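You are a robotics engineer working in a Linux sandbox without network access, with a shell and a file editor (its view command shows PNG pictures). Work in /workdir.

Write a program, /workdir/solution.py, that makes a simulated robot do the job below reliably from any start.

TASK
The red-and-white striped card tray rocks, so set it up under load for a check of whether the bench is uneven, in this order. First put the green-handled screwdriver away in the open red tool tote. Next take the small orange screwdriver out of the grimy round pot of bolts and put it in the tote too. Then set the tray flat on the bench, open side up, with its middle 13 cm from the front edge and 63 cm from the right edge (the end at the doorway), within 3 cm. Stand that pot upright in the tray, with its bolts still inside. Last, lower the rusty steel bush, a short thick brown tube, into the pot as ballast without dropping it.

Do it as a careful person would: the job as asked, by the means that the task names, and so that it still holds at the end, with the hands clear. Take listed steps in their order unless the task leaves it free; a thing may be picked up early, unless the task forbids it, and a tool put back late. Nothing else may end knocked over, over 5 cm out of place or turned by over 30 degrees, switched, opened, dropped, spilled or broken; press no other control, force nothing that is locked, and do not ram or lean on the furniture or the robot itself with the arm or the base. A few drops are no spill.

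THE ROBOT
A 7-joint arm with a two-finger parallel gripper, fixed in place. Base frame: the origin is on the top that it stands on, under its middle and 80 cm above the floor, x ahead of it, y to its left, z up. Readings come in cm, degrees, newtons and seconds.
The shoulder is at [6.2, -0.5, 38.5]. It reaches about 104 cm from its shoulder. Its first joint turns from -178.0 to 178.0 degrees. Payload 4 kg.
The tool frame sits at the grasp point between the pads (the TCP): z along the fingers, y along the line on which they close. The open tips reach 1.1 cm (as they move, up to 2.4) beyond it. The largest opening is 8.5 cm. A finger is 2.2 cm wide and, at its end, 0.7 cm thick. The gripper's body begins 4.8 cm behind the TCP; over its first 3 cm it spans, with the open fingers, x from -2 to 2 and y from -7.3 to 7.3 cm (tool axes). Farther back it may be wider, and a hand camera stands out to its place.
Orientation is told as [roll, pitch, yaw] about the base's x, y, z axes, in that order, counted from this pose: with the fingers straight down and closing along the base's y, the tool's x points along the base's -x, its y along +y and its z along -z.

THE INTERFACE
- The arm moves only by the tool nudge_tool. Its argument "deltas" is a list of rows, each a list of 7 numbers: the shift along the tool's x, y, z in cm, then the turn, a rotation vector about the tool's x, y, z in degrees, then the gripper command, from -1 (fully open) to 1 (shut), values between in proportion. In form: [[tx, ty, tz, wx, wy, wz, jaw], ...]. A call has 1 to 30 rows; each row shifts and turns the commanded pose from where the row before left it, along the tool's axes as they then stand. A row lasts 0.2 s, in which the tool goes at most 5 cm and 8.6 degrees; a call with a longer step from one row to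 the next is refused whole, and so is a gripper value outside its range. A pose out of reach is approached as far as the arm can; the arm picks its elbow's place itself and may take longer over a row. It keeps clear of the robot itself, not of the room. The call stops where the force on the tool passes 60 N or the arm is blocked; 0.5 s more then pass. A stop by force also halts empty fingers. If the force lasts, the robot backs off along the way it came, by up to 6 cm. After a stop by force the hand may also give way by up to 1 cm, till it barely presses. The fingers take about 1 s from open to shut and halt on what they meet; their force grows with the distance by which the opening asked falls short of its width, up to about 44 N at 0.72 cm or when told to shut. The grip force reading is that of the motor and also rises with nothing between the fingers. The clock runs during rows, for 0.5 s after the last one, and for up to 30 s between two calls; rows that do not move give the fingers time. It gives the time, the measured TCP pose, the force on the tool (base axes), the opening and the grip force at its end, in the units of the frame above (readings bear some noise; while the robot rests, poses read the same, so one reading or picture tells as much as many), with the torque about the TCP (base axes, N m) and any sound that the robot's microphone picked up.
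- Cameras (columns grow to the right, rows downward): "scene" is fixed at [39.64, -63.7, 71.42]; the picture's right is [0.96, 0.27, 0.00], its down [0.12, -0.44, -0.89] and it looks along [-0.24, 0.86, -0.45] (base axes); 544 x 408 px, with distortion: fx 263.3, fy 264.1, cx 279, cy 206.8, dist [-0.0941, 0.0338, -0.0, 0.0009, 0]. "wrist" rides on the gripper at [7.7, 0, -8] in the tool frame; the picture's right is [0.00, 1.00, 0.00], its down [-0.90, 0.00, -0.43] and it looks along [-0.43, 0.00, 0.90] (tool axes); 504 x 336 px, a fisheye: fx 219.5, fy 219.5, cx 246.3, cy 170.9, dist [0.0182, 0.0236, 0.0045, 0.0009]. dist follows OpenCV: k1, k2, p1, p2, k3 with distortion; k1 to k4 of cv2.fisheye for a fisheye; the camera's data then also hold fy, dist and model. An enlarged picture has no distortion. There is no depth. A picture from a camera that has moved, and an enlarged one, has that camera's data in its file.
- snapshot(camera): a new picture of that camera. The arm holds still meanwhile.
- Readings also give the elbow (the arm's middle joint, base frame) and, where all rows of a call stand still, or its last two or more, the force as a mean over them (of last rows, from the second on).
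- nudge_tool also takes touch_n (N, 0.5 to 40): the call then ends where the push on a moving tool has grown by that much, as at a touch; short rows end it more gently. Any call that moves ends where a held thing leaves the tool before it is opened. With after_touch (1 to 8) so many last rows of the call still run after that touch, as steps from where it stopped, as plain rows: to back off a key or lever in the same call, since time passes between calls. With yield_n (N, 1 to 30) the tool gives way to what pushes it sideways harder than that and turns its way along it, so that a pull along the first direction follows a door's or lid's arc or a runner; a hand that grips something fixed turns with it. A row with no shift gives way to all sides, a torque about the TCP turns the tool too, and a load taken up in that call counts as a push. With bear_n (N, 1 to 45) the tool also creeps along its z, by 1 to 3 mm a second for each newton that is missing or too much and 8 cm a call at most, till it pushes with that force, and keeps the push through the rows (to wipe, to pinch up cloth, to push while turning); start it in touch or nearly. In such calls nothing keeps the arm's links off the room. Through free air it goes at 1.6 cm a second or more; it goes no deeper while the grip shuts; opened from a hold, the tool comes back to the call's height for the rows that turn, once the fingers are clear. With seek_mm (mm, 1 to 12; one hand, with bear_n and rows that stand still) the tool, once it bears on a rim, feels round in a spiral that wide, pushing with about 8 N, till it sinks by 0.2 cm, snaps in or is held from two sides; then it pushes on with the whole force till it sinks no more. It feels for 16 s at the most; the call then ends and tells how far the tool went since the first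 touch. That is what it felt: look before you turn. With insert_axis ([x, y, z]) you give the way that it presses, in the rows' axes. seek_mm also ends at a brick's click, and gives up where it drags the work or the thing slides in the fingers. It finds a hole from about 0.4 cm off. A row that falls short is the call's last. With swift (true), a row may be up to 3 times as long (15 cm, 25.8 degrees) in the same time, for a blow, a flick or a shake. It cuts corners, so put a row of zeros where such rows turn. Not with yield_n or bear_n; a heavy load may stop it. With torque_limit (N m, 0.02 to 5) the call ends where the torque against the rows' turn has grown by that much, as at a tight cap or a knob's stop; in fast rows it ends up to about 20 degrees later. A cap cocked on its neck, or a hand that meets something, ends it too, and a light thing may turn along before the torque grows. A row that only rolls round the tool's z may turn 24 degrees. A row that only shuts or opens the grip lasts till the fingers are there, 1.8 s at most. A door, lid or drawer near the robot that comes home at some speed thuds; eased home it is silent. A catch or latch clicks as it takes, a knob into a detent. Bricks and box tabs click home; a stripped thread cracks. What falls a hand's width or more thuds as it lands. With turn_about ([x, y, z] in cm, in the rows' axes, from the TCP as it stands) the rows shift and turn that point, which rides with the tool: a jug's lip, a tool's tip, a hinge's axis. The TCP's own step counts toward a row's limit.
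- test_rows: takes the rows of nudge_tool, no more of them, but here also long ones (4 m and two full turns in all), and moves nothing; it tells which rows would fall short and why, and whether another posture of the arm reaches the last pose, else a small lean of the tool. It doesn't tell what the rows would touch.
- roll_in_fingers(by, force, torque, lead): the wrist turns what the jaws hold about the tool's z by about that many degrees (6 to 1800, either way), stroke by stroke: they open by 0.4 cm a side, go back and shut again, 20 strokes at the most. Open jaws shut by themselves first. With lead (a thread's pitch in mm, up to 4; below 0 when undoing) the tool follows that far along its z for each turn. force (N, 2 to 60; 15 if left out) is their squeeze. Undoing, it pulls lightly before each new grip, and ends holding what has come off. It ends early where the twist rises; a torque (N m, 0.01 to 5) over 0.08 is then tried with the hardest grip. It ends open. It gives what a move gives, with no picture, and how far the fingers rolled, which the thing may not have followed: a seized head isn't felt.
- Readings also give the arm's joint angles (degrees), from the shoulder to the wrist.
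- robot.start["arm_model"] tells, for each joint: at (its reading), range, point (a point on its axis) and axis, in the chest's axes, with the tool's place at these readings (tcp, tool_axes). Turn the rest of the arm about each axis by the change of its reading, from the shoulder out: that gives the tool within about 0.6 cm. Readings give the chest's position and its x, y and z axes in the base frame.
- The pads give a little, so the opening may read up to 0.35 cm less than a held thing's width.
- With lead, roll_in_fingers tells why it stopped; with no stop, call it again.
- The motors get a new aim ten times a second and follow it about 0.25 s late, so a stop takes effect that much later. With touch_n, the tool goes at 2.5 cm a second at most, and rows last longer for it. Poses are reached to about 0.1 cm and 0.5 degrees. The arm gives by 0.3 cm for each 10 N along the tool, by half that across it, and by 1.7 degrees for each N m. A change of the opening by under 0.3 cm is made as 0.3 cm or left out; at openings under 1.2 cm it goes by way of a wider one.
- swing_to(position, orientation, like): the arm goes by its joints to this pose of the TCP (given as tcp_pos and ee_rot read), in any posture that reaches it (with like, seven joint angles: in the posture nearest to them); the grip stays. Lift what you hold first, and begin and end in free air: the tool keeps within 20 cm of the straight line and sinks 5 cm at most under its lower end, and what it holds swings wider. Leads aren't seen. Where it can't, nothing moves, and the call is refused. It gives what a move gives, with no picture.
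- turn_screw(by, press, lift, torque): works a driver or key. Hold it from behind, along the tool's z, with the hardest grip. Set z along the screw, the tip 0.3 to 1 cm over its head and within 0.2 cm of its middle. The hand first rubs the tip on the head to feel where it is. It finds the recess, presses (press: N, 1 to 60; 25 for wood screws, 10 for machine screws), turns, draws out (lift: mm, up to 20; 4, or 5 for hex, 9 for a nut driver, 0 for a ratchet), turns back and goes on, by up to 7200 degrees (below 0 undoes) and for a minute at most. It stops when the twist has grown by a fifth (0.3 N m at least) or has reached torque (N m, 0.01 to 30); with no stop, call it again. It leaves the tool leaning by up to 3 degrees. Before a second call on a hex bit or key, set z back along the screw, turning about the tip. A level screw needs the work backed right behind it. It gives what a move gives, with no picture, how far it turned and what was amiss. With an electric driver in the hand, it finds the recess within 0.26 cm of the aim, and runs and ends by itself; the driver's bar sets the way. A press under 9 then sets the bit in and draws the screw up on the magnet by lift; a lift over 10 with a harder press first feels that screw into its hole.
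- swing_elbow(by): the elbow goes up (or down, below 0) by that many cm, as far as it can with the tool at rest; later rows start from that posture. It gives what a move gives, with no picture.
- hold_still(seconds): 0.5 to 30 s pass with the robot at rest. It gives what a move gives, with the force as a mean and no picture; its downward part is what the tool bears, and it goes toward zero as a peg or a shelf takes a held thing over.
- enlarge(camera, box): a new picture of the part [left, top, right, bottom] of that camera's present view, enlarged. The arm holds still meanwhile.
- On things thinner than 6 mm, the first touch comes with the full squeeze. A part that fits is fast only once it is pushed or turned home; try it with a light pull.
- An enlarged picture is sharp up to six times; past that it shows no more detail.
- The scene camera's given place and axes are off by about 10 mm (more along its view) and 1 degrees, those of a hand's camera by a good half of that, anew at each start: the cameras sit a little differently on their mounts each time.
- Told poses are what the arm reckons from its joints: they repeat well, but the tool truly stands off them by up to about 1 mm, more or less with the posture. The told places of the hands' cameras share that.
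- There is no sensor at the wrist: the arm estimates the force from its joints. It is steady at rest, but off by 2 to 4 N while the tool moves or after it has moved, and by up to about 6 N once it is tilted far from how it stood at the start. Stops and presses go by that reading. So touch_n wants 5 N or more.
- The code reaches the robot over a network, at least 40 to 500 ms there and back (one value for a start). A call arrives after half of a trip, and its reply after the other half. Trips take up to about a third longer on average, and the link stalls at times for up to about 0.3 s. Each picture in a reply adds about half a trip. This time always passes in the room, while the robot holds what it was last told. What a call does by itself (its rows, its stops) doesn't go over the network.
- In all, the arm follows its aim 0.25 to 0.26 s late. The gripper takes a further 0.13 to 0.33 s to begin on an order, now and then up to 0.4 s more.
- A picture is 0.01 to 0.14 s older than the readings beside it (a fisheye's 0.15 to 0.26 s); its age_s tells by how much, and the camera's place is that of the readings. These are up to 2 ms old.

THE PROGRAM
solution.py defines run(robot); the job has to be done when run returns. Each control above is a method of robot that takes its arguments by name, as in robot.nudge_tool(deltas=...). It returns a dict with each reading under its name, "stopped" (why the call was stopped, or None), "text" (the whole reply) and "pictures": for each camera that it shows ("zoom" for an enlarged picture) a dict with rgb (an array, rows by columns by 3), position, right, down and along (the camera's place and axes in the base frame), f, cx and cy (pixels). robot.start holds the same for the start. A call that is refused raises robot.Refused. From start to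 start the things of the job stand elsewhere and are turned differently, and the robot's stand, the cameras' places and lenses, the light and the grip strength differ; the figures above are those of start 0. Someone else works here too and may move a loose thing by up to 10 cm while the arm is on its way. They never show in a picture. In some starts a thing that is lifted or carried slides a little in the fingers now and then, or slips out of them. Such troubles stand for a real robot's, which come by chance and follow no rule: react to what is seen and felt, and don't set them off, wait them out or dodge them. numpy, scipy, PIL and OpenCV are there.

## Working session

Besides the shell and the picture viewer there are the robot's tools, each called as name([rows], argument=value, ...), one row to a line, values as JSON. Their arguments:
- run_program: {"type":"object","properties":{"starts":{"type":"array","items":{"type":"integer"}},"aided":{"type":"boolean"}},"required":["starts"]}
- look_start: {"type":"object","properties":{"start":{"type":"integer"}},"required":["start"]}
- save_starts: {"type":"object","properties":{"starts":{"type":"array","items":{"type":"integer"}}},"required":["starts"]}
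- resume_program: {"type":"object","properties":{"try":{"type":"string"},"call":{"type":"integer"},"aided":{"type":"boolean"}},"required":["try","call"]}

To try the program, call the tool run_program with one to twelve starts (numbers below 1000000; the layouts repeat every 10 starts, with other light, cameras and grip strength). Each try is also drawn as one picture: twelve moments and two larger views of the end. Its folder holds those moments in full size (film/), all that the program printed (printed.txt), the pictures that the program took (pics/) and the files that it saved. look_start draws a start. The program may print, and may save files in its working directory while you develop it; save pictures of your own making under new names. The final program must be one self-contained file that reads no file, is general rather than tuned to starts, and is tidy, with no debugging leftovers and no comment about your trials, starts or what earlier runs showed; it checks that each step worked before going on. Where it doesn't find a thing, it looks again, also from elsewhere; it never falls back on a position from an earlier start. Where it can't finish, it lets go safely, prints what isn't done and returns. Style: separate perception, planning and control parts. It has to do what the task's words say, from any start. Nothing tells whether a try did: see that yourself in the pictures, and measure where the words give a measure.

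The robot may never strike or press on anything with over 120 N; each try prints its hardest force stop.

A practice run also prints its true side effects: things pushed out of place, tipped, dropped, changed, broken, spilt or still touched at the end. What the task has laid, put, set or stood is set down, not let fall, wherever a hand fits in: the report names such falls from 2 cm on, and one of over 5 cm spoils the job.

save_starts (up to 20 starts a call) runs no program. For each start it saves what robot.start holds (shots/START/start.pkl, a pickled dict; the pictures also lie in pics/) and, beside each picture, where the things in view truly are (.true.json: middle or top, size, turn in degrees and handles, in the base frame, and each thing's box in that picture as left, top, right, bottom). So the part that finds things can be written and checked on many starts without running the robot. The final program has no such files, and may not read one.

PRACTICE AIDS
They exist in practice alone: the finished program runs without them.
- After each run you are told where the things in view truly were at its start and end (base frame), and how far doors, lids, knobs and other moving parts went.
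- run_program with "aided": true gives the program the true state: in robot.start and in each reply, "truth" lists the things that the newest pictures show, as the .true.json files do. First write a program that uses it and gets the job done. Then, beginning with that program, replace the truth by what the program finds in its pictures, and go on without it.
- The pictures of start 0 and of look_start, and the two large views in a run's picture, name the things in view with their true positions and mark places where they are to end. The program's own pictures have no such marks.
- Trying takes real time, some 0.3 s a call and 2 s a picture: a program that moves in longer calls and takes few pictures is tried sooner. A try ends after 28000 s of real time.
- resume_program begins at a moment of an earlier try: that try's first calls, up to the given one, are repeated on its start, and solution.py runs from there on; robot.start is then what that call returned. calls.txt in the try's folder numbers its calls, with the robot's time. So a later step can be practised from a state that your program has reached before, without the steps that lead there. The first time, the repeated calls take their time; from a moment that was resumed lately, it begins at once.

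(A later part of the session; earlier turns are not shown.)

```bash
cd /workdir; cat src/1_geometry.py
```

```text
"""Put two screwdrivers in the tote, then stack tray, pot and bush at a measured spot.

The file has five parts: geometry, perception, planning, control and the job itself.
Lengths are in cm, angles in degrees and forces in N, in the robot's base frame.
"""
import contextlib
import functools
import itertools
from dataclasses import dataclass

import cv2
import numpy as np
from scipy.optimize import least_squares
from scipy.spatial.transform import Rotation

# =====================================================================================
# GEOMETRY: frames, the shapes of the things, and the shape of the robot
# =====================================================================================

UP = np.array([0.0, 0.0, 1.0])
X, Y, Z, YAW, PITCH, ROLL = range(6)  # the entries of a thing's pose


def unit(v):
    return v / np.maximum(np.linalg.norm(v, axis=-1, keepdims=True), 1e-9)


def heading(azimuth):
    """Level unit vector(s) at an azimuth."""
    a = np.radians(azimuth)
    return np.stack([np.cos(a), np.sin(a), np.zeros_like(a)], axis=-1)


def azimuth_of(v):
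    return np.degrees(np.arctan2(v[1], v[0]))


def wrap(angle, period=360.0):
    return (angle + period / 2) % period - period / 2


def turn(axis, angle):
    return Rotation.from_rotvec(unit(np.asarray(axis, float)) * angle, degrees=True).as_matrix()


def aligning(a, b):
    """The smallest rotation that takes the direction a to the direction b."""
    return turn(np.cross(a, b), np.degrees(np.arccos(np.clip(unit(a) @ unit(b), -1, 1))))


def axes_of(pose):
    """Rotation matrix of a pose (x, y, z, yaw, pitch, roll), or of a stack of poses."""
    return Rotation.from_euler("ZYX", np.asarray(pose)[..., 3:], degrees=True).as_matrix()


def tilt_of(pose):
    return np.degrees(np.arccos(np.clip(axes_of(pose)[2, 2], -1, 1)))


def to_local(pose, points):
    return (points - pose[:3]) @ axes_of(pose)


def to_base(pose, points):
    return np.asarray(points, float) @ axes_of(pose).T + pose[:3]


def frame(position, axes):
    """A pose as a 4x4 matrix, the form in which the tool's poses are kept; also for stacks."""
    result = np.zeros((*np.shape(position)[:-1], 4, 4))
    result[..., :3, :3], result[..., :3, 3], result[..., 3, 3] = axes, position, 1.0
    return result


def frame_of(pose):
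    return frame(pose[..., :3], axes_of(pose))


def pose_of(matrix):
    """The pose of a frame. Only round things lean far, so these are told by their z axis alone."""
    if matrix[2, 2] > 0.8:
        return np.r_[matrix[:3, 3], Rotation.from_matrix(matrix[:3, :3]).as_euler("ZYX", degrees=True)]
    return np.r_[matrix[:3, 3], azimuth_of(matrix[:3, 2]), np.degrees(np.arccos(max(matrix[2, 2], -1))), 0.0]


def shifted(frames, by):
    return frame(frames[..., :3, 3] + by, frames[..., :3, :3])


def backed_off(tool, distance):
    return shifted(tool, -distance * tool[:3, 2])


def carried(frames, points):
    """Where points that ride with a frame, or with each of a stack of frames, are."""
    return points @ frames[..., :3, :3].swapaxes(-1, -2) + frames[..., None, :3, 3]


def separation(a, b):
    """The distance and the angle between two frames."""
    angle = Rotation.from_matrix(a[:3, :3].T @ b[:3, :3]).magnitude()
    return np.linalg.norm(b[:3, 3] - a[:3, 3]), np.degrees(angle)


def between(a, b, fractions):
    """Frames on the straight way from one frame to another."""
    fractions = np.asarray(fractions, float)[:, None]
    swing = Rotation.from_matrix(a[:3, :3].T @ b[:3, :3]).as_rotvec()
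    return frame(a[:3, 3] + fractions * (b - a)[:3, 3], a[:3, :3] @ Rotation.from_rotvec(fractions * swing).as_matrix())


def sampled(path, count):
    """A path's waypoints, with so many steps from each to the next."""
    legs = [between(a, b, np.arange(count) / count) for a, b in zip(path, path[1:])]
    return np.concatenate(legs + [path[-1][None]])


def fingers_down(camera_side):
    """The tool's axes with the fingers straight down and the camera at an azimuth."""
    return np.column_stack([heading(camera_side), heading(camera_side - 90.0), -UP])


def box_distance(points, centre, half):
    d = np.abs(points - centre) - half
    return np.linalg.norm(np.maximum(d, 0), axis=-1) + np.minimum(d.max(axis=-1), 0)


def box_points(low, high, step=0.8):
    """Points all over the faces of a box."""
    ticks = [np.linspace(a, b, int(np.ceil((b - a) / step)) + 1) for a, b in zip(low, high)]
    grid = np.stack(np.meshgrid(*ticks, indexing="ij"), axis=-1)
    outer = np.ones(grid.shape[:3], bool)
    outer[1:-1, 1:-1, 1:-1] = False
    return grid[outer]


def thinned(points, cell):
    """One of the points from each cell of a grid."""
    return points[np.unique(np.round(points / cell), axis=0, return_index=True)[1]]


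def ring(radius, z, count):
    return radius * heading(np.arange(count) * 360.0 / count) + z * UP


def along_lines(lines, step):
    """Points on straight lines, and the direction of the line at each."""
    points, tangents = [], []
    for a, b in np.asarray(lines, float):
        count = int(np.ceil(np.linalg.norm(b - a) / step))
        points.append(a + np.outer((np.arange(count) + 0.5) / count, b - a))
        tangents.append(np.tile(unit(b - a), (count, 1)))
    return np.vstack(points), np.vstack(tangents)


def rectangle(half_x, half_y, z):
    corners = [(-half_x, -half_y, z), (half_x, -half_y, z), (half_x, half_y, z), (-half_x, half_y, z)]
    return list(zip(corners, corners[1:] + corners[:1]))


class Round:
    """A thing that is round about its own z axis.

    sections: (z from, z to, radius). rims: (z, radius, side, outer), a circle on an end that faces
    up (+1) or down (-1), which is or isn't its outer edge. paint: (colour, points of that colour).
    """

    def __init__(self, name, sections, rims, paint, step):
        self.name, self.sections, self.rims, self.paint, self.step = name, sections, rims, paint, step
        self.flanks, self.radius = sections, sections[0][2]
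        self.reach = max(np.hypot(max(-a, b), r) for a, b, r in sections)

    def outline(self, eyes):
        """Edge points, their tangents and whether they show, from each eye in the thing's frame."""
        towards, far = unit(eyes * (1, 1, 0))[:, None], np.hypot(eyes[:, :1], eyes[:, 1:2])
        points, tangents, shows = [], [], []
        for z0, z1, radius in self.flanks:
            spine, way = along_lines([(z0 * UP, z1 * UP)], self.step)
            graze = (radius / np.maximum(far, radius))[:, None]
            for side in (-1, 1):
                points.append(spine + radius * (graze * towards + side * np.sqrt(1 - graze ** 2) * np.cross(UP, towards)))
                tangents.append(way)
                shows.append(far > 1.4 * radius)
        for z, radius, side, outer in self.rims:
            circle = ring(radius, z, int(min(40, max(8, 2 * np.pi * radius / self.step))))
            points.append(np.broadcast_to(circle, (len(eyes), *circle.shape)))
            tangents.append(unit(np.cross(UP, circle)))
            shows.append((side * (eyes[:, 2:] - z) > 3.0) | (outer & (eyes[:, :2] @ circle[:, :2].T > 0.3 * radius * far + radius ** 2)))
        shows = [np.broadcast_to(show, part.shape[:2]) for show, part in zip(shows, points)]
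        return np.hstack(points), np.vstack(tangents), np.hstack(shows)

    def surface(self):
        return np.vstack([ring(r, z, max(6, int(8 * r))) for a, b, r in self.sections
                          for z in np.linspace(a, b, int((b - a) / 0.8) + 2)])

    def distance(self, points):
        out = np.hypot(points[..., 0], points[..., 1])
        flat = np.stack([out, points[..., 2]], axis=-1)
        return np.min([box_distance(flat, (0, (a + b) / 2), (r, (b - a) / 2))
                       for a, b, r in self.sections], axis=0)


class Pot(Round):
    RADIUS, WALL, HEIGHT, FLOOR = 5.05, 0.5, 6.6, 0.4  # RADIUS is that of the wall's middle
    BORE = 4.65  # how far from the axis a thing inside meets the wall

    def __init__(self):
        super().__init__("pot of bolts", [(0.0, self.HEIGHT, 5.3)],
                         [(self.HEIGHT, 5.3, 1, True), (self.HEIGHT, 5.0, 1, False)],
                         [("dark", ring(3.6, self.HEIGHT, 12))], 0.8)
        self.flanks = []  # the wall is as dark as the bench, so the rim alone counts

    @classmethod
    def holds(cls, pot, pose):
        """Whether a thing at a pose is down inside the pot."""
        x, y, z = to_local(pot, pose[:3])
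        return bool(np.hypot(x, y) < cls.RADIUS - 1.0 and z < cls.HEIGHT - 0.6)

    def distance(self, points):
        flat = np.stack([np.hypot(points[..., 0], points[..., 1]), points[..., 2]], axis=-1)
        wall = box_distance(flat, (self.RADIUS, self.HEIGHT / 2), (self.WALL / 2, self.HEIGHT / 2))
        return np.minimum(wall, box_distance(flat, (0, self.FLOOR / 2), (self.RADIUS, self.FLOOR / 2)))


class Tray:
    """A shallow box. Its long walls both lean to its +y side, so the rim lies askew over the floor."""
    name = "card tray"
    FOOT, RIM, SKEW, HEIGHT, FLOOR = (9.33, 5.33), (9.75, 5.37), 0.48, 2.15, 0.4  # FOOT and RIM: half sizes
    reach = 11.2

    def __init__(self):
        rim = along_lines(np.array(rectangle(*self.RIM, self.HEIGHT)) + (0, self.SKEW, 0), 0.9)
        foot = along_lines(rectangle(*self.FOOT, 0.1), 0.9)
        self.edges = np.vstack([rim[0], foot[0]]), np.vstack([rim[1], foot[1]])
        self.paint = [("cream", np.array([(x, y, self.FLOOR) for x in (-8, -6.5, 6.5, 8) for y in (-3, 0, 3)])),
                      ("stripes", along_lines(rectangle(9.5, 5.35, 1.1), 1.2)[0] + (0, self.SKEW / 2, 0))]

    def outline(self, eyes):
        points = np.broadcast_to(self.edges[0], (len(eyes), *self.edges[0].shape))
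        return points, self.edges[1], np.ones(points.shape[:2], bool)

    def surface(self):
        return np.vstack([along_lines(rectangle(*self.FOOT, z), 0.9)[0] for z in (0.0, self.HEIGHT)])

    @classmethod
    def outside(cls, points):
        """How far outside the walls points are, seen from above."""
        return box_distance(points[..., :2], 0.0, cls.FOOT)

    @classmethod
    def holds(cls, tray, pose):
        """Whether a thing at a pose has its middle within the walls."""
        return bool(cls.outside(to_local(tray, pose[:3])) < 0)

    def distance(self, points):
        outside = self.outside(points)
        wall = box_distance(np.stack([outside, points[..., 2]], axis=-1), (0, self.HEIGHT / 2), (0.2, self.HEIGHT / 2))
        return np.minimum(wall, np.hypot(np.maximum(outside, 0), points[..., 2] - self.FLOOR))


class Tote:
    """An open box with a gable at each end and a carrying bar between the gables."""
    name = "tool tote"
    LONG, WIDE, WALL, TOP, BAR, BAR_RADIUS, FLOOR = 20.0, 10.0, 9.0, 18.0, 16.4, 0.92, 0.3
    reach = 24.0

    def __init__(self):
        gable = [(-self.WIDE, self.WALL), (-2.0, self.TOP), (2.0, self.TOP), (self.WIDE, self.WALL)]
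        lines = [((x, *a), (x, *b)) for x in (-self.LONG, self.LONG) for a, b in zip(gable, gable[1:])]
        lines += [((-self.LONG, y, self.WALL), (self.LONG, y, self.WALL)) for y in (-self.WIDE, self.WIDE)]
        self.edges = along_lines(lines, 1.5)
        self.bar = along_lines([((-19, 0, self.BAR), (19, 0, self.BAR))], 2.0)
        inside = [(x, y, 7.0) for x in np.linspace(-19, 19, 11) for y in (-9, -6, 6, 9)]
        ends = [(x, y, 13.0) for x in (-self.LONG, self.LONG) for y in (-5, -3, 3, 5)]
        self.paint = [("red", np.array(inside + ends * 2, float))]

    def outline(self, eyes):
        across = self.BAR_RADIUS * unit(np.cross((1, 0, 0), eyes - self.BAR * UP))[:, None]
        rims = np.broadcast_to(self.edges[0], (len(eyes), *self.edges[0].shape))
        points = np.hstack([rims, self.bar[0] + across, self.bar[0] - across])
        return points, np.vstack([self.edges[1], self.bar[1], self.bar[1]]), np.ones(points.shape[:2], bool)

    @classmethod
    def holds(cls, tote, pose):
        """Whether a thing at a pose is down inside the tote."""
        return bool(np.all(np.abs(to_local(tote, pose[:3])) < (cls.LONG, cls.WIDE, cls.WALL - 2)))

    def distance(self, points):
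        """Distance to the walls, the gables and the bar; the floor is left out."""
        x, y, z = np.abs(points[..., 0]), np.abs(points[..., 1]), points[..., 2]
        wall = np.hypot(np.maximum(np.abs(y - self.WIDE + 0.15) - 0.15, 0), np.maximum(z - self.WALL, 0))
        bar = np.maximum(np.hypot(y, z - self.BAR) - self.BAR_RADIUS, 0)
        lengthwise = np.hypot(np.minimum(wall, bar), np.maximum(x - self.LONG - 0.6, 0))
        slope = 0.747 * (y - self.WIDE) + 0.664 * (z - self.WALL)
        beside = np.maximum(np.maximum(slope, 0), np.maximum(y - self.WIDE, z - self.TOP))
        return np.minimum(lengthwise, np.hypot(np.maximum(np.abs(x - self.LONG + 0.15) - 0.15, 0), beside))


def spine(z0, z1, count):
    return np.outer(np.linspace(z0, z1, count), UP)


# A screwdriver's origin is where its handle is gripped, and its z axis points to the tip.
GREEN = Round("green screwdriver", [(-4.3, 2.3, 1.3), (2.6, 4.4, 1.0), (4.6, 15.4, 0.28)],
              [(-4.8, 0.87, -1, True), (4.3, 1.1, 1, True)], [("green", spine(-4.2, 4.0, 12))], 0.4)
ORANGE = Round("orange screwdriver", [(-2.4, -0.6, 0.76), (-0.6, 2.4, 0.66), (2.5, 7.6, 0.19)],
               [(-2.4, 0.72, -1, True), (-0.6, 0.76, 1, True), (2.4, 0.66, 1, True)],
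               [("orange", spine(-2.2, -0.8, 5)), ("grey", spine(0.2, 2.0, 5))], 0.35)
BUSH = Round("steel bush", [(-3.3, 3.3, 2.1)],
             [(3.3, 2.1, 1, True), (3.3, 1.48, 1, False), (-3.3, 2.1, -1, True), (-3.3, 1.48, -1, False)],
             [("brown", np.vstack([ring(1.3, z, 6) for z in (-2.6, 0.0, 2.6)]))], 0.5)
BOLT = Round("bolt", [(-1.95, -1.25, 0.8), (-1.25, 1.95, 0.4)],
             [(-1.95, 0.8, -1, True), (-1.25, 0.8, 1, True), (1.95, 0.4, 1, True)],
             [("dark", spine(-1.5, 1.5, 4))], 0.2)
BOLT_HEAD, BOLT_HEIGHT = -1.6 * UP, 1.5  # the middle of its head, and its height as it lies
POT, TRAY, TOTE = Pot(), Tray(), Tote()
SCREWDRIVERS = (GREEN, ORANGE)


class Hand:
    """The gripper with its cameras and the wrist, in the tool frame."""
    MAX_OPENING = 8.5
    CAMERA = np.array([7.7, 0.0, -8.1])
    SIGHT = unit(np.array([-0.21, 0.0, 1.0]))  # a line of sight that passes well clear of the fingers

    @staticmethod
    def finger_joint(opening):
        y = opening / 2 + 0.75
        return y, -7.65 + np.sqrt(5.7 ** 2 - (y - 1.3) ** 2)

    @classmethod
    def tip(cls, opening):
        """How far the fingertips reach beyond the TCP."""
        return cls.finger_joint(opening)[1] + 4.4

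    @staticmethod
    def link(a, b, radius, half_width):
        a, b = np.array(a), np.array(b)
        normal = radius * unit(b - a)[::-1] * (-1, 1)
        middle = a + np.outer(np.linspace(0, 1, 8), b - a)
        cap = ring(radius, 0, 6)[:, :2]
        profile = np.vstack([middle + normal, middle - normal, a + cap, b + cap])
        return np.vstack([np.insert(profile, 0, x, axis=1) for x in np.linspace(-half_width, half_width, 3)])

    @classmethod
    def finger_parts(cls, opening):
        """Convex parts of both fingers, the two pads first."""
        (y, z), tip, face = cls.finger_joint(opening), cls.tip(opening), opening / 2
        table = [0.0, 2.5, 4.0, 8.5]
        knuckle = (np.interp(opening, table, [5.4, 5.75, 6.0, 6.35]),
                   np.interp(opening, table, [-6.4, -6.9, -7.3, -8.7]))
        parts = [box_points((-1.1, face, tip - 3.75), (1.1, face + 0.7, tip)),
                 box_points((-0.8, face + 0.7, tip - 4.4), (0.8, face + 1.3, tip - 0.6)),
                 cls.link((y + 1.7, z - 0.6), knuckle, 0.65, 1.35),
                 cls.link((y, z), (1.3, -7.65), 0.6, 1.95)]
        return [part * (1, side, 1) for part in parts for side in (1, -1)]

    @staticmethod
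    def body_parts():
        """The palm, the box on its back, the camera, its bracket, the sensor head and the wrist."""
        return [box_points((-2.0, -3.0, -7.0), (2.0, 3.0, -4.8), 1.2),
                box_points((-2.0, -4.3, -10.5), (2.0, 4.3, -7.0), 1.2),
                box_points((-5.4, -1.7, -12.0), (-3.1, 1.7, -8.4), 1.0),
                box_points((6.5, -1.3, -11.5), (9.7, 1.3, -8.3), 1.0),
                box_points((3.7, -0.6, -12.6), (6.8, 0.6, -10.2), 1.2),
                box_points((3.5, -4.6, -16.5), (7.7, 4.6, -13.7), 1.2),
                np.vstack([ring(3.75, z, 20) for z in np.arange(-10.0, -27.0, -1.2)])]

    @classmethod
    @functools.cache
    def points(cls, opening):
        return thinned(np.vstack(cls.finger_parts(opening) + cls.body_parts()), 0.5)


class Blocks:
    """Fixed surroundings, as boxes given by their lowest and their highest corner."""

    def __init__(self, *boxes):
        self.boxes = np.array(boxes, float)

    def distance(self, points):
        return np.min([box_distance(points, (low + high) / 2, (high - low) / 2) for low, high in self.boxes], axis=0)


# The robot's base plate, column and mast.
STAND = Blocks([(-12.2, -12, -1), (12.2, 21.6, 10.3)], [(-12, -7, 0), (13, 20.5, 60)])
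# Behind the bench's clear front strip lie flat things, then tall ones; from the front right corner.
FLAT_CLUTTER = Blocks([(-300, 25, -1), (0, 90, 3.5)])
TALL_CLUTTER = Blocks([(-300, 37, -1), (0, 90, 20)])


class Kinematics:
    """The arm as two links and a ball wrist, with the elbow up and in the plane of the arm."""
    # The joint angles to keep to: short of the stops, and with little twist in the forearm.
    LOWEST = np.array([-170, 2, -170, 7, -80, -112, -150])
    HIGHEST = np.array([170, 120, 170, 143, 80, 112, 150])

    def __init__(self, start):
        model = start["arm_model"]
        points = np.array(model["point"])
        self.shoulder = np.r_[points[0, :2], points[1, 2]] + start["chest position"]
        self.upper, self.fore, self.hand = np.linalg.norm(np.diff([*points[1::2], model["tcp"]], axis=0), axis=1)

    def joints(self, tools):
        """The joint angles for a tool pose, or for a stack of them, and the wrist's distance."""
        wrist = tools[..., :3, 3] - self.hand * tools[..., :3, 2] - self.shoulder
        far = np.linalg.norm(wrist, axis=-1)
        elbow = np.arccos(np.clip((far ** 2 - self.upper ** 2 - self.fore ** 2) / (2 * self.upper * self.fore), -1, 1))
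        lift = np.arccos(wrist[..., 2] / far) - np.arctan2(self.fore * np.sin(elbow), self.upper + self.fore * np.cos(elbow))
        swing = np.arctan2(wrist[..., 1], wrist[..., 0])
        forearm = Rotation.from_euler("ZY", np.stack([swing, lift + elbow], axis=-1)).as_matrix()
        rest = forearm.swapaxes(-1, -2) @ tools[..., :3, :3]
        x, y, z = np.moveaxis(rest[..., :, 2], -1, 0)
        twist, bend, roll = -np.arctan2(y, x), np.arctan2(np.hypot(x, y), z), np.arctan2(rest[..., 2, 1], rest[..., 2, 0])
        # With the fingers in the plane of the arm, the wrist bends either way and needs no twist.
        wrist = np.where(np.abs(y) < 0.07, [0 * far, np.arctan2(x, z), wrap(twist + roll, 2 * np.pi)], [twist, bend, roll])
        return np.degrees(np.stack([swing, lift, 0 * far, elbow, *wrist], axis=-1)), far

    def comfort(self, tools):
        """About how many degrees the tightest joint has to spare; below 0, the pose is to be avoided."""
        joints, far = self.joints(tools)
        spare = np.minimum(joints - self.LOWEST, self.HIGHEST - joints).min(axis=-1)
        return np.minimum(spare, 5 * (self.upper + self.fore - 3.0 - far))

    def spin(self, tools):
        """How far the wrist is wound up."""
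        joints = self.joints(tools)[0]
        return joints[..., 4] + joints[..., 6]
```

```bash
cd /workdir; sed -n 1,270p src/2_perception.py
```

```text
# =====================================================================================
# PERCEPTION: pictures in, poses out
# =====================================================================================

@dataclass
class Sighting:
    at: np.ndarray  # the thing's frame
    edges: float  # how well the outline lies on edges in the pictures, up to 1
    colour: float  # how much of the thing has its colours, up to 1
    seen: float  # the share of the outline that is in view

    @property
    def pose(self):
        return pose_of(self.at)

    @property
    def score(self):
        return self.edges + 0.5 * self.colour


class View:
    """An enlarged (so undistorted) picture of the hand's camera, and where it was taken from."""

    def __init__(self, picture, tool, opening, mount, gains):
        self.raw, self.focal = picture["rgb"], float(picture["f"])
        self.centre = np.array([picture["cx"], picture["cy"]], float)
        self.told_eye = np.array(picture["position"], float)
        self.told_axes = Rotation.from_matrix(
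            np.column_stack([picture["right"], picture["down"], picture["along"]])).as_matrix()
        self.screens = [carried(tool, part) for part in Hand.finger_parts(opening) + Hand.body_parts()[:2]]
        self.set_gains(gains)
        self.set_mount(mount)

    def set_gains(self, gains):
        """Correct the picture's brightness and colour cast."""
        self.rgb, self.cache = np.minimum(self.raw * gains, 255).astype(np.float32), {}

    def set_mount(self, mount):
        """Correct the told pose by the camera's shift and turn on its mount."""
        self.eye = self.told_eye + self.told_axes @ mount[:3]
        self.axes = self.told_axes @ Rotation.from_rotvec(mount[3:], degrees=True).as_matrix()
        self.cache.pop("clear", None)

    def hide_behind(self, points):
        """Leave out the part of the picture that a convex thing hides."""
        self.screens.append(points)
        self.cache.pop("clear", None)

    def project(self, points):
        local = (points - self.eye) @ self.axes
        return self.centre + self.focal * local[..., :2] / np.maximum(local[..., 2:], 0.5)

    def rays(self, pixels):
        return unit(np.insert((pixels - self.centre) / self.focal, 2, 1.0, axis=-1) @ self.axes.T)

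    def on_level(self, pixels, z):
        """Where the rays through these pixels meet the level z."""
        rays = self.rays(np.asarray(pixels, float))
        return self.eye + rays * (z - self.eye[2]) / np.minimum(rays[..., 2:], -0.05)

    def sample(self, image, pixels):
        """Values of an image at an (n, m, 2) array of pixels; 0 outside of it."""
        pixels = np.ascontiguousarray(pixels, np.float32)
        return cv2.remap(image, pixels, None, cv2.INTER_LINEAR, borderMode=cv2.BORDER_CONSTANT)

    def cached(self, key, make):
        if key not in self.cache:
            self.cache[key] = make()
        return self.cache[key]

    def clear(self):
        """1 where the hand doesn't hide the room, else 0."""
        def make():
            mask = np.ones(self.rgb.shape[:2], np.uint8)
            for screen in self.screens:
                cv2.fillConvexPoly(mask, cv2.convexHull(np.round(self.project(screen)).astype(np.int32)), 0)
            return cv2.erode(mask, np.ones((7, 7), np.uint8)).astype(np.float32)
        return self.cached("clear", make)

    def edge_field(self, blur, sharp):
        """Edge directions as double-angle vectors, their length levelling off or (sharp) not."""
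        def make():
            image = cv2.GaussianBlur(np.sqrt(self.rgb / 255), (0, 0), blur)
            dx, dy = (cv2.Sobel(image, cv2.CV_32F, i, 1 - i) * (blur + 0.4) * 2.5 / 8 for i in (1, 0))
            xx, yy, xy = (dx * dx).mean(axis=2), (dy * dy).mean(axis=2), (dx * dy).mean(axis=2)
            power = xx + yy
            weight = (power + 0.02 ** 2) ** -0.75 if sharp else 1 / (power + 0.025 ** 2)
            return np.dstack([(xx - yy) * weight, 2 * xy * weight])
        return self.cached(("edges", blur, sharp), make)

    def edge_support(self, points, tangents, blur_cm, sharp=False):
        """How strongly an edge runs through each point along its tangent, and whether it is in view."""
        pixels = self.project(points)
        way = unit(self.project(points + 0.05 * tangents) - pixels)
        blur = blur_cm * self.focal / np.linalg.norm(points[len(points) // 2, 0] - self.eye)
        blur = min((0.7, 1.0, 1.5, 2.2, 3.3, 5.0, 7.5), key=lambda b: abs(np.log(b / blur)))
        field = self.sample(self.edge_field(blur, sharp), pixels)
        support = field[..., 0] * (way[..., 1] ** 2 - way[..., 0] ** 2) - field[..., 1] * 2 * way.prod(axis=-1)
        return support, self.sample(self.clear(), pixels)

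    def colour(self, name):
        return self.cached(name, lambda: colour_map(self.rgb, name))

    def colour_at(self, name, points):
        pixels = self.project(points)
        return self.sample(self.colour(name), pixels), self.sample(self.clear(), pixels)


def ramp(value, low, high):
    return np.clip((value - low) / (high - low), 0, 1)


def colour_map(rgb, name):
    """How much each pixel has the named colour, from 0 to 1; for "light", how bright it is."""
    r, g, b = cv2.split(cv2.GaussianBlur(rgb, (0, 0), 0.8) + 3.0)
    if name == "red":
        return ramp(r / np.maximum(g, b), 1.2, 1.5) * ramp(b / g, 0.66, 0.78)
    if name == "green":
        return ramp(g / r, 1.04, 1.2) * ramp(g / b, 1.02, 1.15)
    if name == "orange":
        return ramp(r / g, 1.5, 1.75) * ramp(g / b, 1.15, 1.3) * ramp(r, 90, 130)
    if name == "grey":
        return ramp(b / r, 0.72, 0.86) * ramp(g, 170, 130)
    if name == "cream":
        return ramp(g, 85, 125) * ramp(r / g, 1.3, 1.2)
    if name == "brown":
        return ramp(r / b, 1.12, 1.28) * ramp(r / g, 1.5, 1.35) * ramp(g, 40, 62) * ramp(g, 150, 120)
    if name == "dark":
        return ramp(g, 105, 75)
    if name == "stripes":
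        near = np.ones((15, 15), np.uint8)
        red = ramp(r / np.maximum(g, b), 1.3, 1.7) * ramp(r, 60, 90)
        return cv2.dilate(red, near) * cv2.dilate(colour_map(rgb, "cream"), near)
    return g


def blobs(view, colour, min_area):
    """Pixel lists of the patches of a colour, the largest first."""
    mask = (view.colour(colour) * view.clear() > 0.5).astype(np.uint8)
    count, labels, stats, _ = cv2.connectedComponentsWithStats(
        cv2.morphologyEx(mask, cv2.MORPH_CLOSE, np.ones((5, 5), np.uint8)))
    order = [i for i in 1 + np.argsort(-stats[1:count, cv2.CC_STAT_AREA]) if stats[i, cv2.CC_STAT_AREA] >= min_area]
    return [np.argwhere(labels == i)[:, ::-1].astype(float) for i in order[:8]]


# ---- the camera's mount

def image_features(view):
    grey = (255 * (cv2.cvtColor(view.raw, cv2.COLOR_RGB2GRAY) / 255.0) ** 0.6).astype(np.uint8)
    sift = cv2.SIFT_create(2500, contrastThreshold=0.01, enable_precise_upscale=True)
    keys, descriptors = sift.detectAndCompute(grey, view.clear().astype(np.uint8))
    if descriptors is None or len(keys) < 2:
        return None
    return np.array([k.pt for k in keys]), np.sqrt(descriptors / descriptors.sum(axis=1, keepdims=True))


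def epipolar_error(a, b, pixels_a, pixels_b):
    """By how many pixels matched features miss being rays that meet."""
    rays_a, rays_b, baseline = a.rays(pixels_a), b.rays(pixels_b), unit(b.eye - a.eye)
    plane_a, plane_b = np.cross(baseline, rays_a), np.cross(baseline, rays_b)
    scale = np.sqrt((plane_a ** 2).sum(axis=1) / b.focal ** 2 + (plane_b ** 2).sum(axis=1) / a.focal ** 2)
    return (plane_a * rays_b).sum(axis=1) / scale


def calibrate_mount(views):
    """The camera's offset on its mount that makes the views agree, and how many features then do."""
    features, matches = [image_features(view) for view in views], []
    for i, j in itertools.combinations(range(len(views)), 2):
        if features[i] is None or features[j] is None or np.linalg.norm(views[i].eye - views[j].eye) < 3:
            continue
        pairs = cv2.BFMatcher().knnMatch(features[i][1], features[j][1], k=2)
        good = [best for best, second in pairs if best.distance < 0.8 * second.distance]
        a, b = features[i][0][[m.queryIdx for m in good]], features[j][0][[m.trainIdx for m in good]]
        likely = np.abs(epipolar_error(views[i], views[j], a, b)) < 0.06 * views[i].focal
        if likely.sum() > 5:
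            matches.append((views[i], views[j], a[likely], b[likely]))

    def residuals(mount):
        for view in views:
            view.set_mount(mount)
        return np.concatenate([epipolar_error(*match) for match in matches] + [mount])

    mount = np.zeros(6)
    for scale in (4.0, 1.5, 0.5):
        mount = least_squares(residuals, mount, loss="cauchy", f_scale=scale).x
    return mount, int((np.abs(residuals(mount)[:-6]) < 1.0).sum())


# ---- fitting a shape to views

def edge_scores(shape, views, frames, blur_cm, sharp=False):
    """For each frame, the mean edge support of the shape's outline, and the share of it in view."""
    total, weight, whole = 0.0, 0.0, 0.0
    for view in views:
        points, tangents, shows = shape.outline(np.einsum("nji,nj->ni", frames[:, :3, :3], view.eye - frames[:, :3, 3]))
        support, clear = view.edge_support(carried(frames, points), tangents @ frames[:, :3, :3].swapaxes(1, 2), blur_cm, sharp)
        total = total + (support * clear * shows).sum(axis=1)
        weight = weight + (clear * shows).sum(axis=1)
        whole = np.maximum(whole, shows.sum(axis=1))
    return total / np.maximum(weight, 0.38 * shows.shape[1]), np.minimum(weight / (whole + 1e-6), 1.0)


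def colour_scores(shape, views, frames):
    """For each frame, how well the shape's colours are there, as the geometric mean over them."""
    score = 1.0
    for name, patch in shape.paint:
        samples = [view.colour_at(name, carried(frames, patch)) for view in views]
        total = sum((value * clear).sum(axis=1) for value, clear in samples)
        score = score * total / np.maximum(sum(clear.sum(axis=1) for _, clear in samples), 0.4 * len(patch))
    return score ** (1 / len(shape.paint))


def in_batches(score, poses):
    return np.concatenate([score(poses[i:i + 1500]) for i in range(0, len(poses), 1500)])


def match_scores(shape, views, frames, blur_cm):
    return in_batches(lambda f: edge_scores(shape, views, f, blur_cm)[0] + 0.5 * colour_scores(shape, views, f), frames)


def assess(shape, views, at):
    edges, seen = edge_scores(shape, views, at[None], 0.06)
    return Sighting(at, float(edges[0]), float(colour_scores(shape, views, at[None])[0]), float(seen[0]))


def climb(score, pose, free, step, finest, reach):
    """Pattern search over the free entries of a pose; a turn is scaled to move the far end by a step."""
    moves = np.zeros((3 ** len(free), 6))
    moves[:, free] = list(itertools.product((0, -1, 1), repeat=len(free)))
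    moves[:, 3:] *= np.degrees(1 / reach)
    for _ in range(60):
        best = np.argmax(score(pose + step * moves))
        pose = pose + step * moves[best]
        if best == 0:
            step /= 2
            if step < finest:
                break
    return pose


def refine(shape, views, pose, free, blur_cm=0.25, place=frame_of, doubt=lambda poses: 0.0):
    """Slide a pose onto the edges, from a coarse blur down to a fine one.

    place makes frames of poses, and doubt gives what unlikely poses lose of their score.
    """
    def fine_scores(poses):
        frames = place(poses)
        return edge_scores(shape, views, frames, 0.04, True)[0] + 0.1 * colour_scores(shape, views, frames) - 4 * doubt(poses)

    for blur in (0.6, 0.25, 0.1):
        if blur <= blur_cm:
            pose = climb(lambda p: match_scores(shape, views, place(p), blur) - doubt(p), pose, free, blur, blur / 2, shape.reach)
    return assess(shape, views, place(climb(fine_scores, pose, free, 0.08, 0.01, shape.reach)))


def pose_grid(centre, radius, step, z, yaws=(0.0,), pitch=0.0):
    ticks = np.arange(-radius, radius + step / 2, step)
    grid = np.stack(np.meshgrid(ticks, ticks, [0.0], yaws, [pitch], [0.0]), axis=-1).reshape(-1, 6)
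    return grid[np.hypot(grid[:, X], grid[:, Y]) <= radius] + (centre[0], centre[1], z, 0, 0, 0)


def peaks(poses, scores, count, apart):
    """The best few poses that lie apart from each other."""
    found, scores = [], scores.copy()
    while len(found) < count and np.isfinite(scores).any():
        found.append(poses[np.argmax(scores)])
        scores[np.linalg.norm(poses[:, :2] - found[-1][:2], axis=1) < apart] = -np.inf
    return found
```

```bash
cd /workdir; sed -n 270,530p src/2_perception.py; cat dev/tail.py; cat dev/build.sh
```

```text
def best_of(sightings):
    return max(sightings, key=lambda s: s.score, default=None)


def with_colour(shape, views, poses, least):
    """The poses at which the shape's colours show well enough to look for its edges."""
    return poses[in_batches(lambda f: colour_scores(shape, views, f), frame_of(poses)) >= least]


def search_grid(shape, views, poses, free, blur_cm, least_colour):
    poses = with_colour(shape, views, poses, least_colour)
    if not len(poses):
        return None
    starts = peaks(poses, match_scores(shape, views, frame_of(poses), blur_cm), 4, 1.5)
    return best_of(refine(shape, views, pose, free, blur_cm) for pose in starts)


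# ---- the things

def red_patch(view):
    """The middle of the largest red patch, taken to be at the height of the tote's walls, and its area."""
    patches = blobs(view, "red", 200)
    if not patches:
        return None, 0.0
    points = view.on_level(patches[0], Tote.WALL)
    area = (np.linalg.norm(points - view.eye, axis=1) ** 2).sum() / view.focal ** 2
    return np.median(points, axis=0), area


def find_tote(views, centre, radius):
    poses = pose_grid(centre, radius, 1.5, 0.0, np.arange(-90.0, 90.0, 5.0))
    scores = in_batches(lambda f: colour_scores(TOTE, views, f), frame_of(poses))
    poses = poses[np.argsort(-scores)[:1500]]
    starts = peaks(poses, match_scores(TOTE, views, frame_of(poses), 0.6), 4, 2.0)
    tote = best_of(refine(TOTE, views, pose, [X, Y, YAW], 0.6) for pose in starts)
    if tote.at[:3, 0] @ tote.at[:3, 3] < 0:
        tote.at[:3, :2] *= -1  # its x is to point away from the robot
    return tote


def find_tray(views, centre, radius):
    spots = pose_grid(centre, radius, 1.0, 0.0)
    stripes = [view.on_level(np.argwhere(view.colour("stripes") > 0.5)[::20, ::-1], 1.1) for view in views]
    near = sum((np.linalg.norm(spots[:, None, :2] - s[None, :, :2], axis=2) < Tray.reach).sum(axis=1) for s in stripes)
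    spots = spots[np.argsort(-near)[:700]]
    poses = np.vstack([spots + yaw * np.eye(6)[YAW] for yaw in np.arange(-90.0, 90.0, 5.0)])
    tray = search_grid(TRAY, views, poses, [X, Y, YAW], 0.6, 0.2)
    if tray is None:
        return None
    starts = [np.r_[to_base(tray.pose, (0, shift * Tray.SKEW, 0)), tray.pose[YAW] + half_turn, 0, 0]
              for shift, half_turn in ((0, 0), (-1, 0), (1, 0), (0, 180), (1, 180), (2, 180))]
    return best_of(refine(TRAY, views, start, [X, Y, YAW], 0.1) for start in starts)


def find_pot(views, centre, radius):
    """Find the rim, then how high it is and, where that is too high for a pot that stands, how it leans."""
    def from_rim(poses):
        return frame_of(poses) @ frame(-Pot.HEIGHT * UP, np.eye(3))

    poses = np.vstack([pose_grid(centre, radius, 0.35, z) for z in (0.2, 1.2)])
    rough = search_grid(POT, views, poses, [X, Y, Z], 0.25, 0.35)
    if rough is None:
        return None
    poses = np.vstack([pose_grid(rough.pose, 0.8, 0.08, z) for z in np.arange(0.0, 2.5, 0.15)])
    scores = in_batches(lambda f: edge_scores(POT, views, f, 0.06)[0], frame_of(poses))
    level = refine(POT, views, poses[np.argmax(scores)], [X, Y, Z], 0.0)
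    if level.pose[Z] < Tray.FLOOR + 0.45:
        return level
    leaning = refine(POT, views, level.pose + Pot.HEIGHT * np.eye(6)[Z], [X, Y, Z, PITCH, ROLL], 0.25, from_rim)
    return leaning if leaning.edges > level.edges + 0.04 else level


def find_bolts(views, pot):
    """The poses of the bolts that lie on the pot's floor. Each is tried with its head at either end."""
    poses = pose_grid(pot, 3.4, 0.2, pot[Z] + Pot.FLOOR + 0.45, np.arange(0.0, 360.0, 8.0), 90.0)
    scores, bolts = in_batches(lambda f: edge_scores(BOLT, views, f, 0.1)[0], frame_of(poses)), []
    while scores.max() > 0.28:
        rough = poses[np.argmax(scores)]
        scores[BOLT.distance(to_local(rough, poses[:, :3])) < 0.8] = 0.0
        starts = [rough + np.r_[shift * heading(rough[YAW]), half_turn, 0, 0]
                  for shift in (-0.6, 0.0, 0.6) for half_turn in (0, 180)]
        bolts.append(best_of(refine(BOLT, views, start, [X, Y, Z, YAW], 0.1) for start in starts))
    return [bolt.pose for bolt in bolts if bolt.edges > 0.4]


def find_standing_bush(views, centre, radius):
    return search_grid(BUSH, views, pose_grid(centre, radius, 0.3, 3.4), [X, Y, Z], 0.1, 0.25)


def find_lying_bush(views, centre, radius):
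    poses = pose_grid(centre, radius, 0.6, 2.1, np.arange(-90.0, 90.0, 12.0), 90.0)
    sighting = search_grid(BUSH, views, poses, [X, Y, Z, YAW], 0.25, 0.25)
    return sighting if sighting is not None and abs(sighting.pose[Z] - 2.5) < 0.9 else None


def find_bush_in_pot(views, pot):
    """On the bolts the bush may stand, lean or lie; None where it isn't there."""
    poses = np.vstack([pose_grid(pot, 3.0, 0.5, pot[Z] + z, np.arange(0.0, 360.0, 15 / np.sin(np.radians(pitch))), pitch)
                       for pitch in np.arange(8.0, 90.0, 15.0) for z in (2.8, 3.7, 4.6)])
    sighting = search_grid(BUSH, views, poses, [X, Y, Z, YAW, PITCH], 0.25, 0.25)
    return sighting if sighting is not None and sighting.edges > 0.45 and sighting.seen > 0.9 else None


def meeting_point(eyes, rays):
    """The point nearest to some rays, and its largest distance from them."""
    across = np.eye(3) - rays[:, :, None] * rays[:, None, :]
    point = np.linalg.solve(across.sum(axis=0) + 1e-9 * np.eye(3), np.einsum("nij,nj->i", across, eyes))
    return point, np.linalg.norm(np.einsum("nij,nj->ni", across, point - eyes), axis=1).max()


def colour_spots(views, colour, areas, centre, radius):
    """Points at which two views see a patch of that colour and size (in cm^2), best agreeing first."""
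    rays = []
    for view in views:
        per_cm2 = (view.focal / np.linalg.norm(view.eye - np.r_[centre[:2], 2.0])) ** 2
        patches = [p for p in blobs(view, colour, 0.5 * areas[0] * per_cm2) if len(p) < 2 * areas[1] * per_cm2]
        rays.append([view.rays(patch.mean(axis=0)) for patch in patches])
    spots = []
    for i, j in itertools.combinations(range(len(views)), 2):
        for pair in itertools.product(rays[i], rays[j]):
            point, miss = meeting_point(np.array([views[i].eye, views[j].eye]), np.array(pair))
            if miss < 1.5 and -3 < point[2] < 14 and np.linalg.norm(point[:2] - centre[:2]) < radius:
                spots.append(np.r_[point[:2], max(point[2], 0.8), miss])
    spots = np.array(spots).reshape(-1, 4)
    return [spot[:3] for spot in peaks(spots, -spots[:, 3], 5, 1.5)]


def find_screwdriver(shape, views, centre, radius):
    """Find the coloured part in two views, then the way in which the rest points."""
    colour, patch = shape.paint[0]
    area = np.ptp(patch[:, 2]) * 2 * shape.radius
    turns = np.array(list(itertools.product(np.arange(0.0, 360.0, 4.0), np.arange(62.0, 146.0, 6.0), [0.0])))
    sightings = []
    for spot in colour_spots(views, colour, (0.5 * area, 1.5 * area), centre, radius):
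        poses = np.hstack([np.zeros_like(turns), turns])
        ways = axes_of(poses)[:, :, 2]
        poses[:, :3] = spot - patch[:, 2].mean() * ways
        poses = poses[poses[:, Z] + shape.sections[-1][1] * ways[:, 2] > -2.0]
        scores = match_scores(shape, views, frame_of(poses), 0.25)
        for _ in range(2):
            start = poses[np.argmax(scores)]
            scores[np.abs(wrap(poses[:, YAW] - start[YAW])) < 30] = -np.inf
            sightings.append(refine(shape, views, start, [X, Y, Z, YAW, PITCH]))
    return best_of(sightings)


def find(shape, views, centre, radius):
    """The best sighting of a thing within a radius of a place, or None where none is convincing."""
    finders = {TOTE: [find_tote], TRAY: [find_tray], POT: [find_pot], BUSH: [find_standing_bush, find_lying_bush]}
    for finder in finders.get(shape, [functools.partial(find_screwdriver, shape)]):
        sighting = finder(views, centre, radius)
        if convincing(shape, sighting) and sighting.seen > 0.9 and sighting.pose[Z] > -1.0:
            return sighting
    return None


def convincing(shape, sighting):
    edges, colour = {TOTE: (0.55, 0.5), TRAY: (0.45, 0.25), POT: (0.55, 0.4), BUSH: (0.55, 0.3),
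                     GREEN: (0.4, 0.55), ORANGE: (0.3, 0.5)}[shape]
    return sighting is not None and sighting.edges > edges and sighting.colour > colour and sighting.seen > 0.3


def find_again(shape, view, pose, radius):
    """Where one view shows a thing that is still at a pose, or has been pushed along the bench from it."""
    if shape in (TOTE, TRAY):
        free, blur, shifts = [X, Y, YAW], 0.6, pose_grid((0, 0), radius, 1.0, 0.0, np.arange(-30.0, 31.0, 5.0))
    else:
        free, blur, shifts = [X, Y], 0.25, pose_grid((0, 0), radius, 0.5, 0.0)
    stayed, moved = refine(shape, [view], pose, free, 0.1), search_grid(shape, [view], pose + shifts, free, blur, 0.1)
    return moved if moved is not None and moved.score > stayed.score + 0.08 else stayed


def find_in_hand(shape, view, tool, in_hand, opening):
    """Where a held thing is, given that it can only slide and turn between the pads and sag a little."""
    pads = backed_off(tool, 1.0 - Hand.tip(opening))
    from_pads = np.linalg.inv(pads) @ tool @ in_hand

    def place(slides):
        return pads @ frame_of(slides) @ from_pads

    def doubt(slides):
        return 0.05 * np.linalg.norm(slides * (1, 3, 1, 0, 0.1, 0.1), axis=1)

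    steps = np.arange(-2.0, 2.1, 0.4)
    slides = np.array(list(itertools.product(steps, [0], steps, [0], np.arange(-28, 29, 4), [0])), float)
    starts = [np.zeros(6), slides[np.argmax(match_scores(shape, [view], place(slides), 0.1) - doubt(slides))]]
    firm, slid = (refine(shape, [view], start, [X, Y, Z, PITCH, ROLL], 0.1, place, doubt) for start in starts)
    return slid if slid.score > firm.score + 0.1 else firm


# ---- the bench

@dataclass
class Bench:
    corner: np.ndarray  # where the front edge meets the right edge
    azimuth: float  # along the front edge, towards the right

    def point(self, from_right, from_front):
        return (self.corner - np.multiply.outer(from_right, heading(self.azimuth))
                + np.multiply.outer(from_front, heading(self.azimuth + 90)))

    def measure(self, points):
        """Distances from the right edge and from the front edge."""
        offset = points - self.corner
        return -offset @ heading(self.azimuth), offset @ heading(self.azimuth + 90)


def border_scores(views, lines, span, blur_cm, sharp=False):
    """How well lines (x, y, 0, azimuth, ...) are borders with the dark top on their left and the floor on their right."""
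    ways, left = heading(lines[:, YAW])[:, None], heading(lines[:, YAW] + 90)[:, None]
    points = lines[:, None, :3] + span[:, None] * ways
    total, weight = 0.0, 0.0
    for view in views:
        support, clear = view.edge_support(points, np.broadcast_to(ways, points.shape), blur_cm, sharp)
        top, top_clear = view.colour_at("light", points + 0.8 * left)
        floor, floor_clear = np.moveaxis([view.colour_at("light", points - d * left) for d in (1.5, 5.0, 10.0)], 1, 0)
        contrast = (ramp(floor / (top + 1.0), 1.2, 1.7) * floor_clear).sum(axis=0) / np.maximum(floor_clear.sum(axis=0), 1)
        total, weight = total + (clear * top_clear * contrast * support).sum(axis=1), weight + clear.sum(axis=1)
    return total / np.maximum(weight, len(span))


def find_border(views, lines, span, free):
    line = lines[np.argmax(in_batches(lambda p: border_scores(views, p, span, 0.6), lines))]
    for blur, sharp in ((0.25, False), (0.08, True)):
        line = climb(lambda p: border_scores(views, p, span, blur, sharp), line, free, 2 * blur, blur / 4, np.ptp(span))
    return line, float(border_scores(views, line[None], span, 0.25)[0])


def find_bench(views, tote):
    """The bench's front right corner. The robot and the tote both stand on the bench, the tote further right."""
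    for view in views:
        view.hide_behind(to_base(tote, np.vstack([TOTE.edges[0], TOTE.edges[0] * (1, 1, 0)])))
    middle, rough = 0.6 * tote[:3], azimuth_of(tote)
    lines = np.array([np.r_[middle + d * heading(rough + 90), rough + a, 0, 0]
                      for d in np.arange(-40.0, 0.0, 0.6) for a in np.arange(-30.0, 30.0, 0.8)])
    front, front_score = find_border(views, lines, np.linspace(-40, 50, 61), [X, Y, YAW])
    lines = np.array([np.r_[front[:3] + d * heading(front[YAW]), front[YAW] + 90, 0, 0]
                      for d in np.arange(20.0, 110.0, 0.4)])
    right, right_score = find_border(views, lines, np.linspace(0.5, 55, 50), [X, Y])
    along = (right[:3] - front[:3]) @ heading(front[YAW])
    return Bench(front[:3] + along * heading(front[YAW]), front[YAW]), min(front_score, right_score)


def colour_balance(views, bench):
    """The gains that give the bench's top, in views from above, the colour that the colour maps count on."""
    points = bench.point(*np.meshgrid(np.linspace(45, 85, 41), np.linspace(2, 22, 21)))
    colours = [view.sample(view.raw, view.project(points))[view.sample(view.clear(), view.project(points)) > 0.9]
               for view in views]
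    colours = np.vstack(colours)
    low, high = np.percentile(colours.sum(axis=1), (20, 60))  # the things on the bench are lighter
    return (53.0, 47.5, 40.0) / colours[(low <= colours.sum(axis=1)) & (colours.sum(axis=1) <= high)].mean(axis=0)




# ---------------- development logging
import pickle as _pk, time as _tm, traceback as _tb
np.set_printoptions(suppress=True, precision=2, linewidth=220)
_LOG = open("log.txt", "w"); _VIEWS = []; _ST = {"truth": {}, "n": 0, "t0": _tm.time()}
_NAMES = {"green screwdriver": GREEN, "small orange screwdriver": ORANGE, "striped card tray": TRAY, "grimy bolt pot": POT, "rusty steel bush": BUSH, "open red tool tote": TOTE}
def _log(*a):
    print(*a, file=_LOG, flush=True)
def _centre(shape, pose):
    off = {GREEN: 5.45, ORANGE: 2.6, TRAY: 1.05, POT: 3.3, BUSH: 0, TOTE: 9}[shape]
    return to_base(pose, (0, 0, off))
def _s(shape, s):
    if s is None: return "None"
    t = _ST["truth"].get(shape)
    e = "" if t is None else f" ERR {_centre(shape, s.pose) - t['centre']} tyaw {t['yaw']} ttilt {t['tilt']}/{tilt_of(s.pose):.0f}"
    return f"{s.pose} e{s.edges:.2f} c{s.colour:.2f} s{s.seen:.2f}{e}"
class _Proxy:
    def __init__(s, r): s._r = r; s.start = r.start; s.Refused = r.Refused
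    def __getattr__(s, name):
        f = getattr(s._r, name)
        def call(**k):
            try: r = f(**k)
            except s.Refused as e:
                _log("   REFUSED", name, e); raise
            _ST["n"] += 1
            for t in r.get("truth") or []:
                if t["name"] in _NAMES and "centre" in t:
                    sh = _NAMES[t["name"]]; o = _ST["truth"].get(sh); H = _ST.get("hand")
                    if H is not None and H.held is sh:
                        ax = Rotation.from_euler("xyz", r["ee_rot"], degrees=True).as_matrix() @ Arm.LEVEL if "ee_rot" in r else None
                        if ax is not None:
                            rel = (np.array(t["centre"]) - r["tcp_pos"]) @ ax
                            if _ST.get("rel") is None or np.abs(rel - _ST["rel"]).max() > 0.3:
                                _log(f"      truth in hand {rel} at {t['centre']} tilt {t['tilt']}"); _ST["rel"] = rel
                    elif o and (np.abs(np.subtract(o["centre"], t["centre"])).max() > 0.25 or abs(o["tilt"] - t["tilt"]) > 1):
                        _log(f"      truth {t['name']}: {o['centre']} -> {t['centre']} yaw {t['yaw']} tilt {t['tilt']}")
                    _ST["truth"][_NAMES[t["name"]]] = t
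            if name == "enlarge":
                _ST["last_truth"] = r.get("truth")
            elif name != "hold_still":
                _log(f"   #{_ST['n']} {name[:5]} {len(k.get('deltas', []))} {k.get('touch_n', '')} t{r['time']} p{r['tcp_pos']} r{r['ee_rot']} F{r['force']} w{r['gripper_width']}/{r['gripper_force']} q {[round(q) for q in r['joint angles'][1:]]}", (r["stopped"] or "")[:40], r.get("sound") or r.get("sounds") or "")
                if r["stopped"] and "as much as was asked" not in r["stopped"]: _log("      TEXT", r["stopped"])
            return r
        return call
_View = View
class View(_View):
    def __init__(s, picture, tool, opening, mount, gains):
        super().__init__(picture, tool, opening, mount, gains)
        s.id = len(_VIEWS)
        _VIEWS.append(dict(picture=picture, tool=tool, opening=opening, mount=mount, gains=gains, truth=_ST.get("last_truth"), call=_ST["n"]))
def _wrap_find(name):
    f = globals()[name]
    def g(*a, **k):
        t = _tm.process_time(); r = f(*a, **k)
        shape = a[0] if not isinstance(a[0], list) else {"find_tote": TOTE, "find_tray": TRAY, "find_pot": POT}.get(name, BUSH)
        views = a[0] if isinstance(a[0], list) else a[1] if isinstance(a[1], list) else [a[1]]
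        _log(f" {name} {shape.name} v{[v.id for v in views]} {_s(shape, r)} {_tm.process_time() - t:.1f}s")
        return r
    globals()[name] = g
for _n in [n for n in list(globals()) if n.startswith("find_") and n not in ("find_bench", "find_border", "find_bolts")]: _wrap_find(_n)
def _wrap_method(cls, name, result=True):
    f = getattr(cls, name)
    def fmt(x):
        if hasattr(x, "name"): return x.name
        if isinstance(x, Grasp): return f"Grasp({pose_of(x.tool)[:3]} z{x.tool[:3,2]} x{x.tool[:3,0]} c{x.cost:.1f})"
        if isinstance(x, np.ndarray): return f"F({x[:3,3]} z{x[:3,2]})" if x.shape == (4, 4) else str(x) if x.size < 8 else "arr"
        if isinstance(x, (tuple, list)): return "(" + ", ".join(map(fmt, x)) + ")"
        if isinstance(x, float): return f"{x:.2f}"
        return str(x)[:60]
    def g(s, *a, **k):
        t = _tm.process_time()
        if not result and name not in ("withdraw", "check_grip", "thread"): _log(f"{name.upper()} {fmt(a)}")
        try: r = f(s, *a, **k)
        except Setback as e:
            if not getattr(e, "logged", 0): _log(f"!! SETBACK in {name}: {e}"); e.logged = 1
            raise
        if result: _log(f" {name} {fmt(a[:1])} -> {fmt(r)} {_tm.process_time() - t:.1f}s")
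        return r
    setattr(cls, name, g)
for _c, _ns, _r in ((Job, "put_away park set_tray stand_pot lower_bush slide_tray", False), (Handler, "take_hold set_down let_go recover thread withdraw carry check_grip", False), (Handler, "lower", True),
                    (Scout, "locate survey search swing_out", False), (Scout, "in_hand glance", True), (Planner, "transfer tray_goal parking_spots tote_path", True)):
    for _n in _ns.split():
        if hasattr(_c, _n): _wrap_method(_c, _n, _r)
_fb, _cb = find_bench, colour_balance
def find_bench(*a):
    r = _fb(*a); _log(" bench", r); return r
def colour_balance(*a):
    r = _cb(*a); _log(" gains", r); return r
_convincing = convincing
def convincing(shape, s, *a, **k):
    r = _convincing(shape, s, *a, **k)
    import sys
    who = sys._getframe(1).f_code.co_name
    if False: _log(f"  conv[{who}] {shape.name} {r} {_s(shape, s)}")
    return r
_hi = Handler.__init__
def _hinit(s, *a): _hi(s, *a); _ST["hand"] = s
Handler.__init__ = _hinit
_run = run
def run(robot):
    try: _run(_Proxy(robot))
    except Exception:
        _log(_tb.format_exc()); print(_tb.format_exc()[-600:])
    finally:
        _log("real", round(_tm.time() - _ST["t0"]), "cpu", round(_tm.process_time()))
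        _pk.dump(_VIEWS, open("views.pkl", "wb"))
#!/bin/bash
cd /workdir
cat src/[1-5]_*.py > solution.py
if [ "$1" != final ]; then cat dev/tail.py >> solution.py; fi
if [ -n "$2" ]; then cat $2 >> solution.py; fi
python3 -m py_compile solution.py && wc -l solution.py
```

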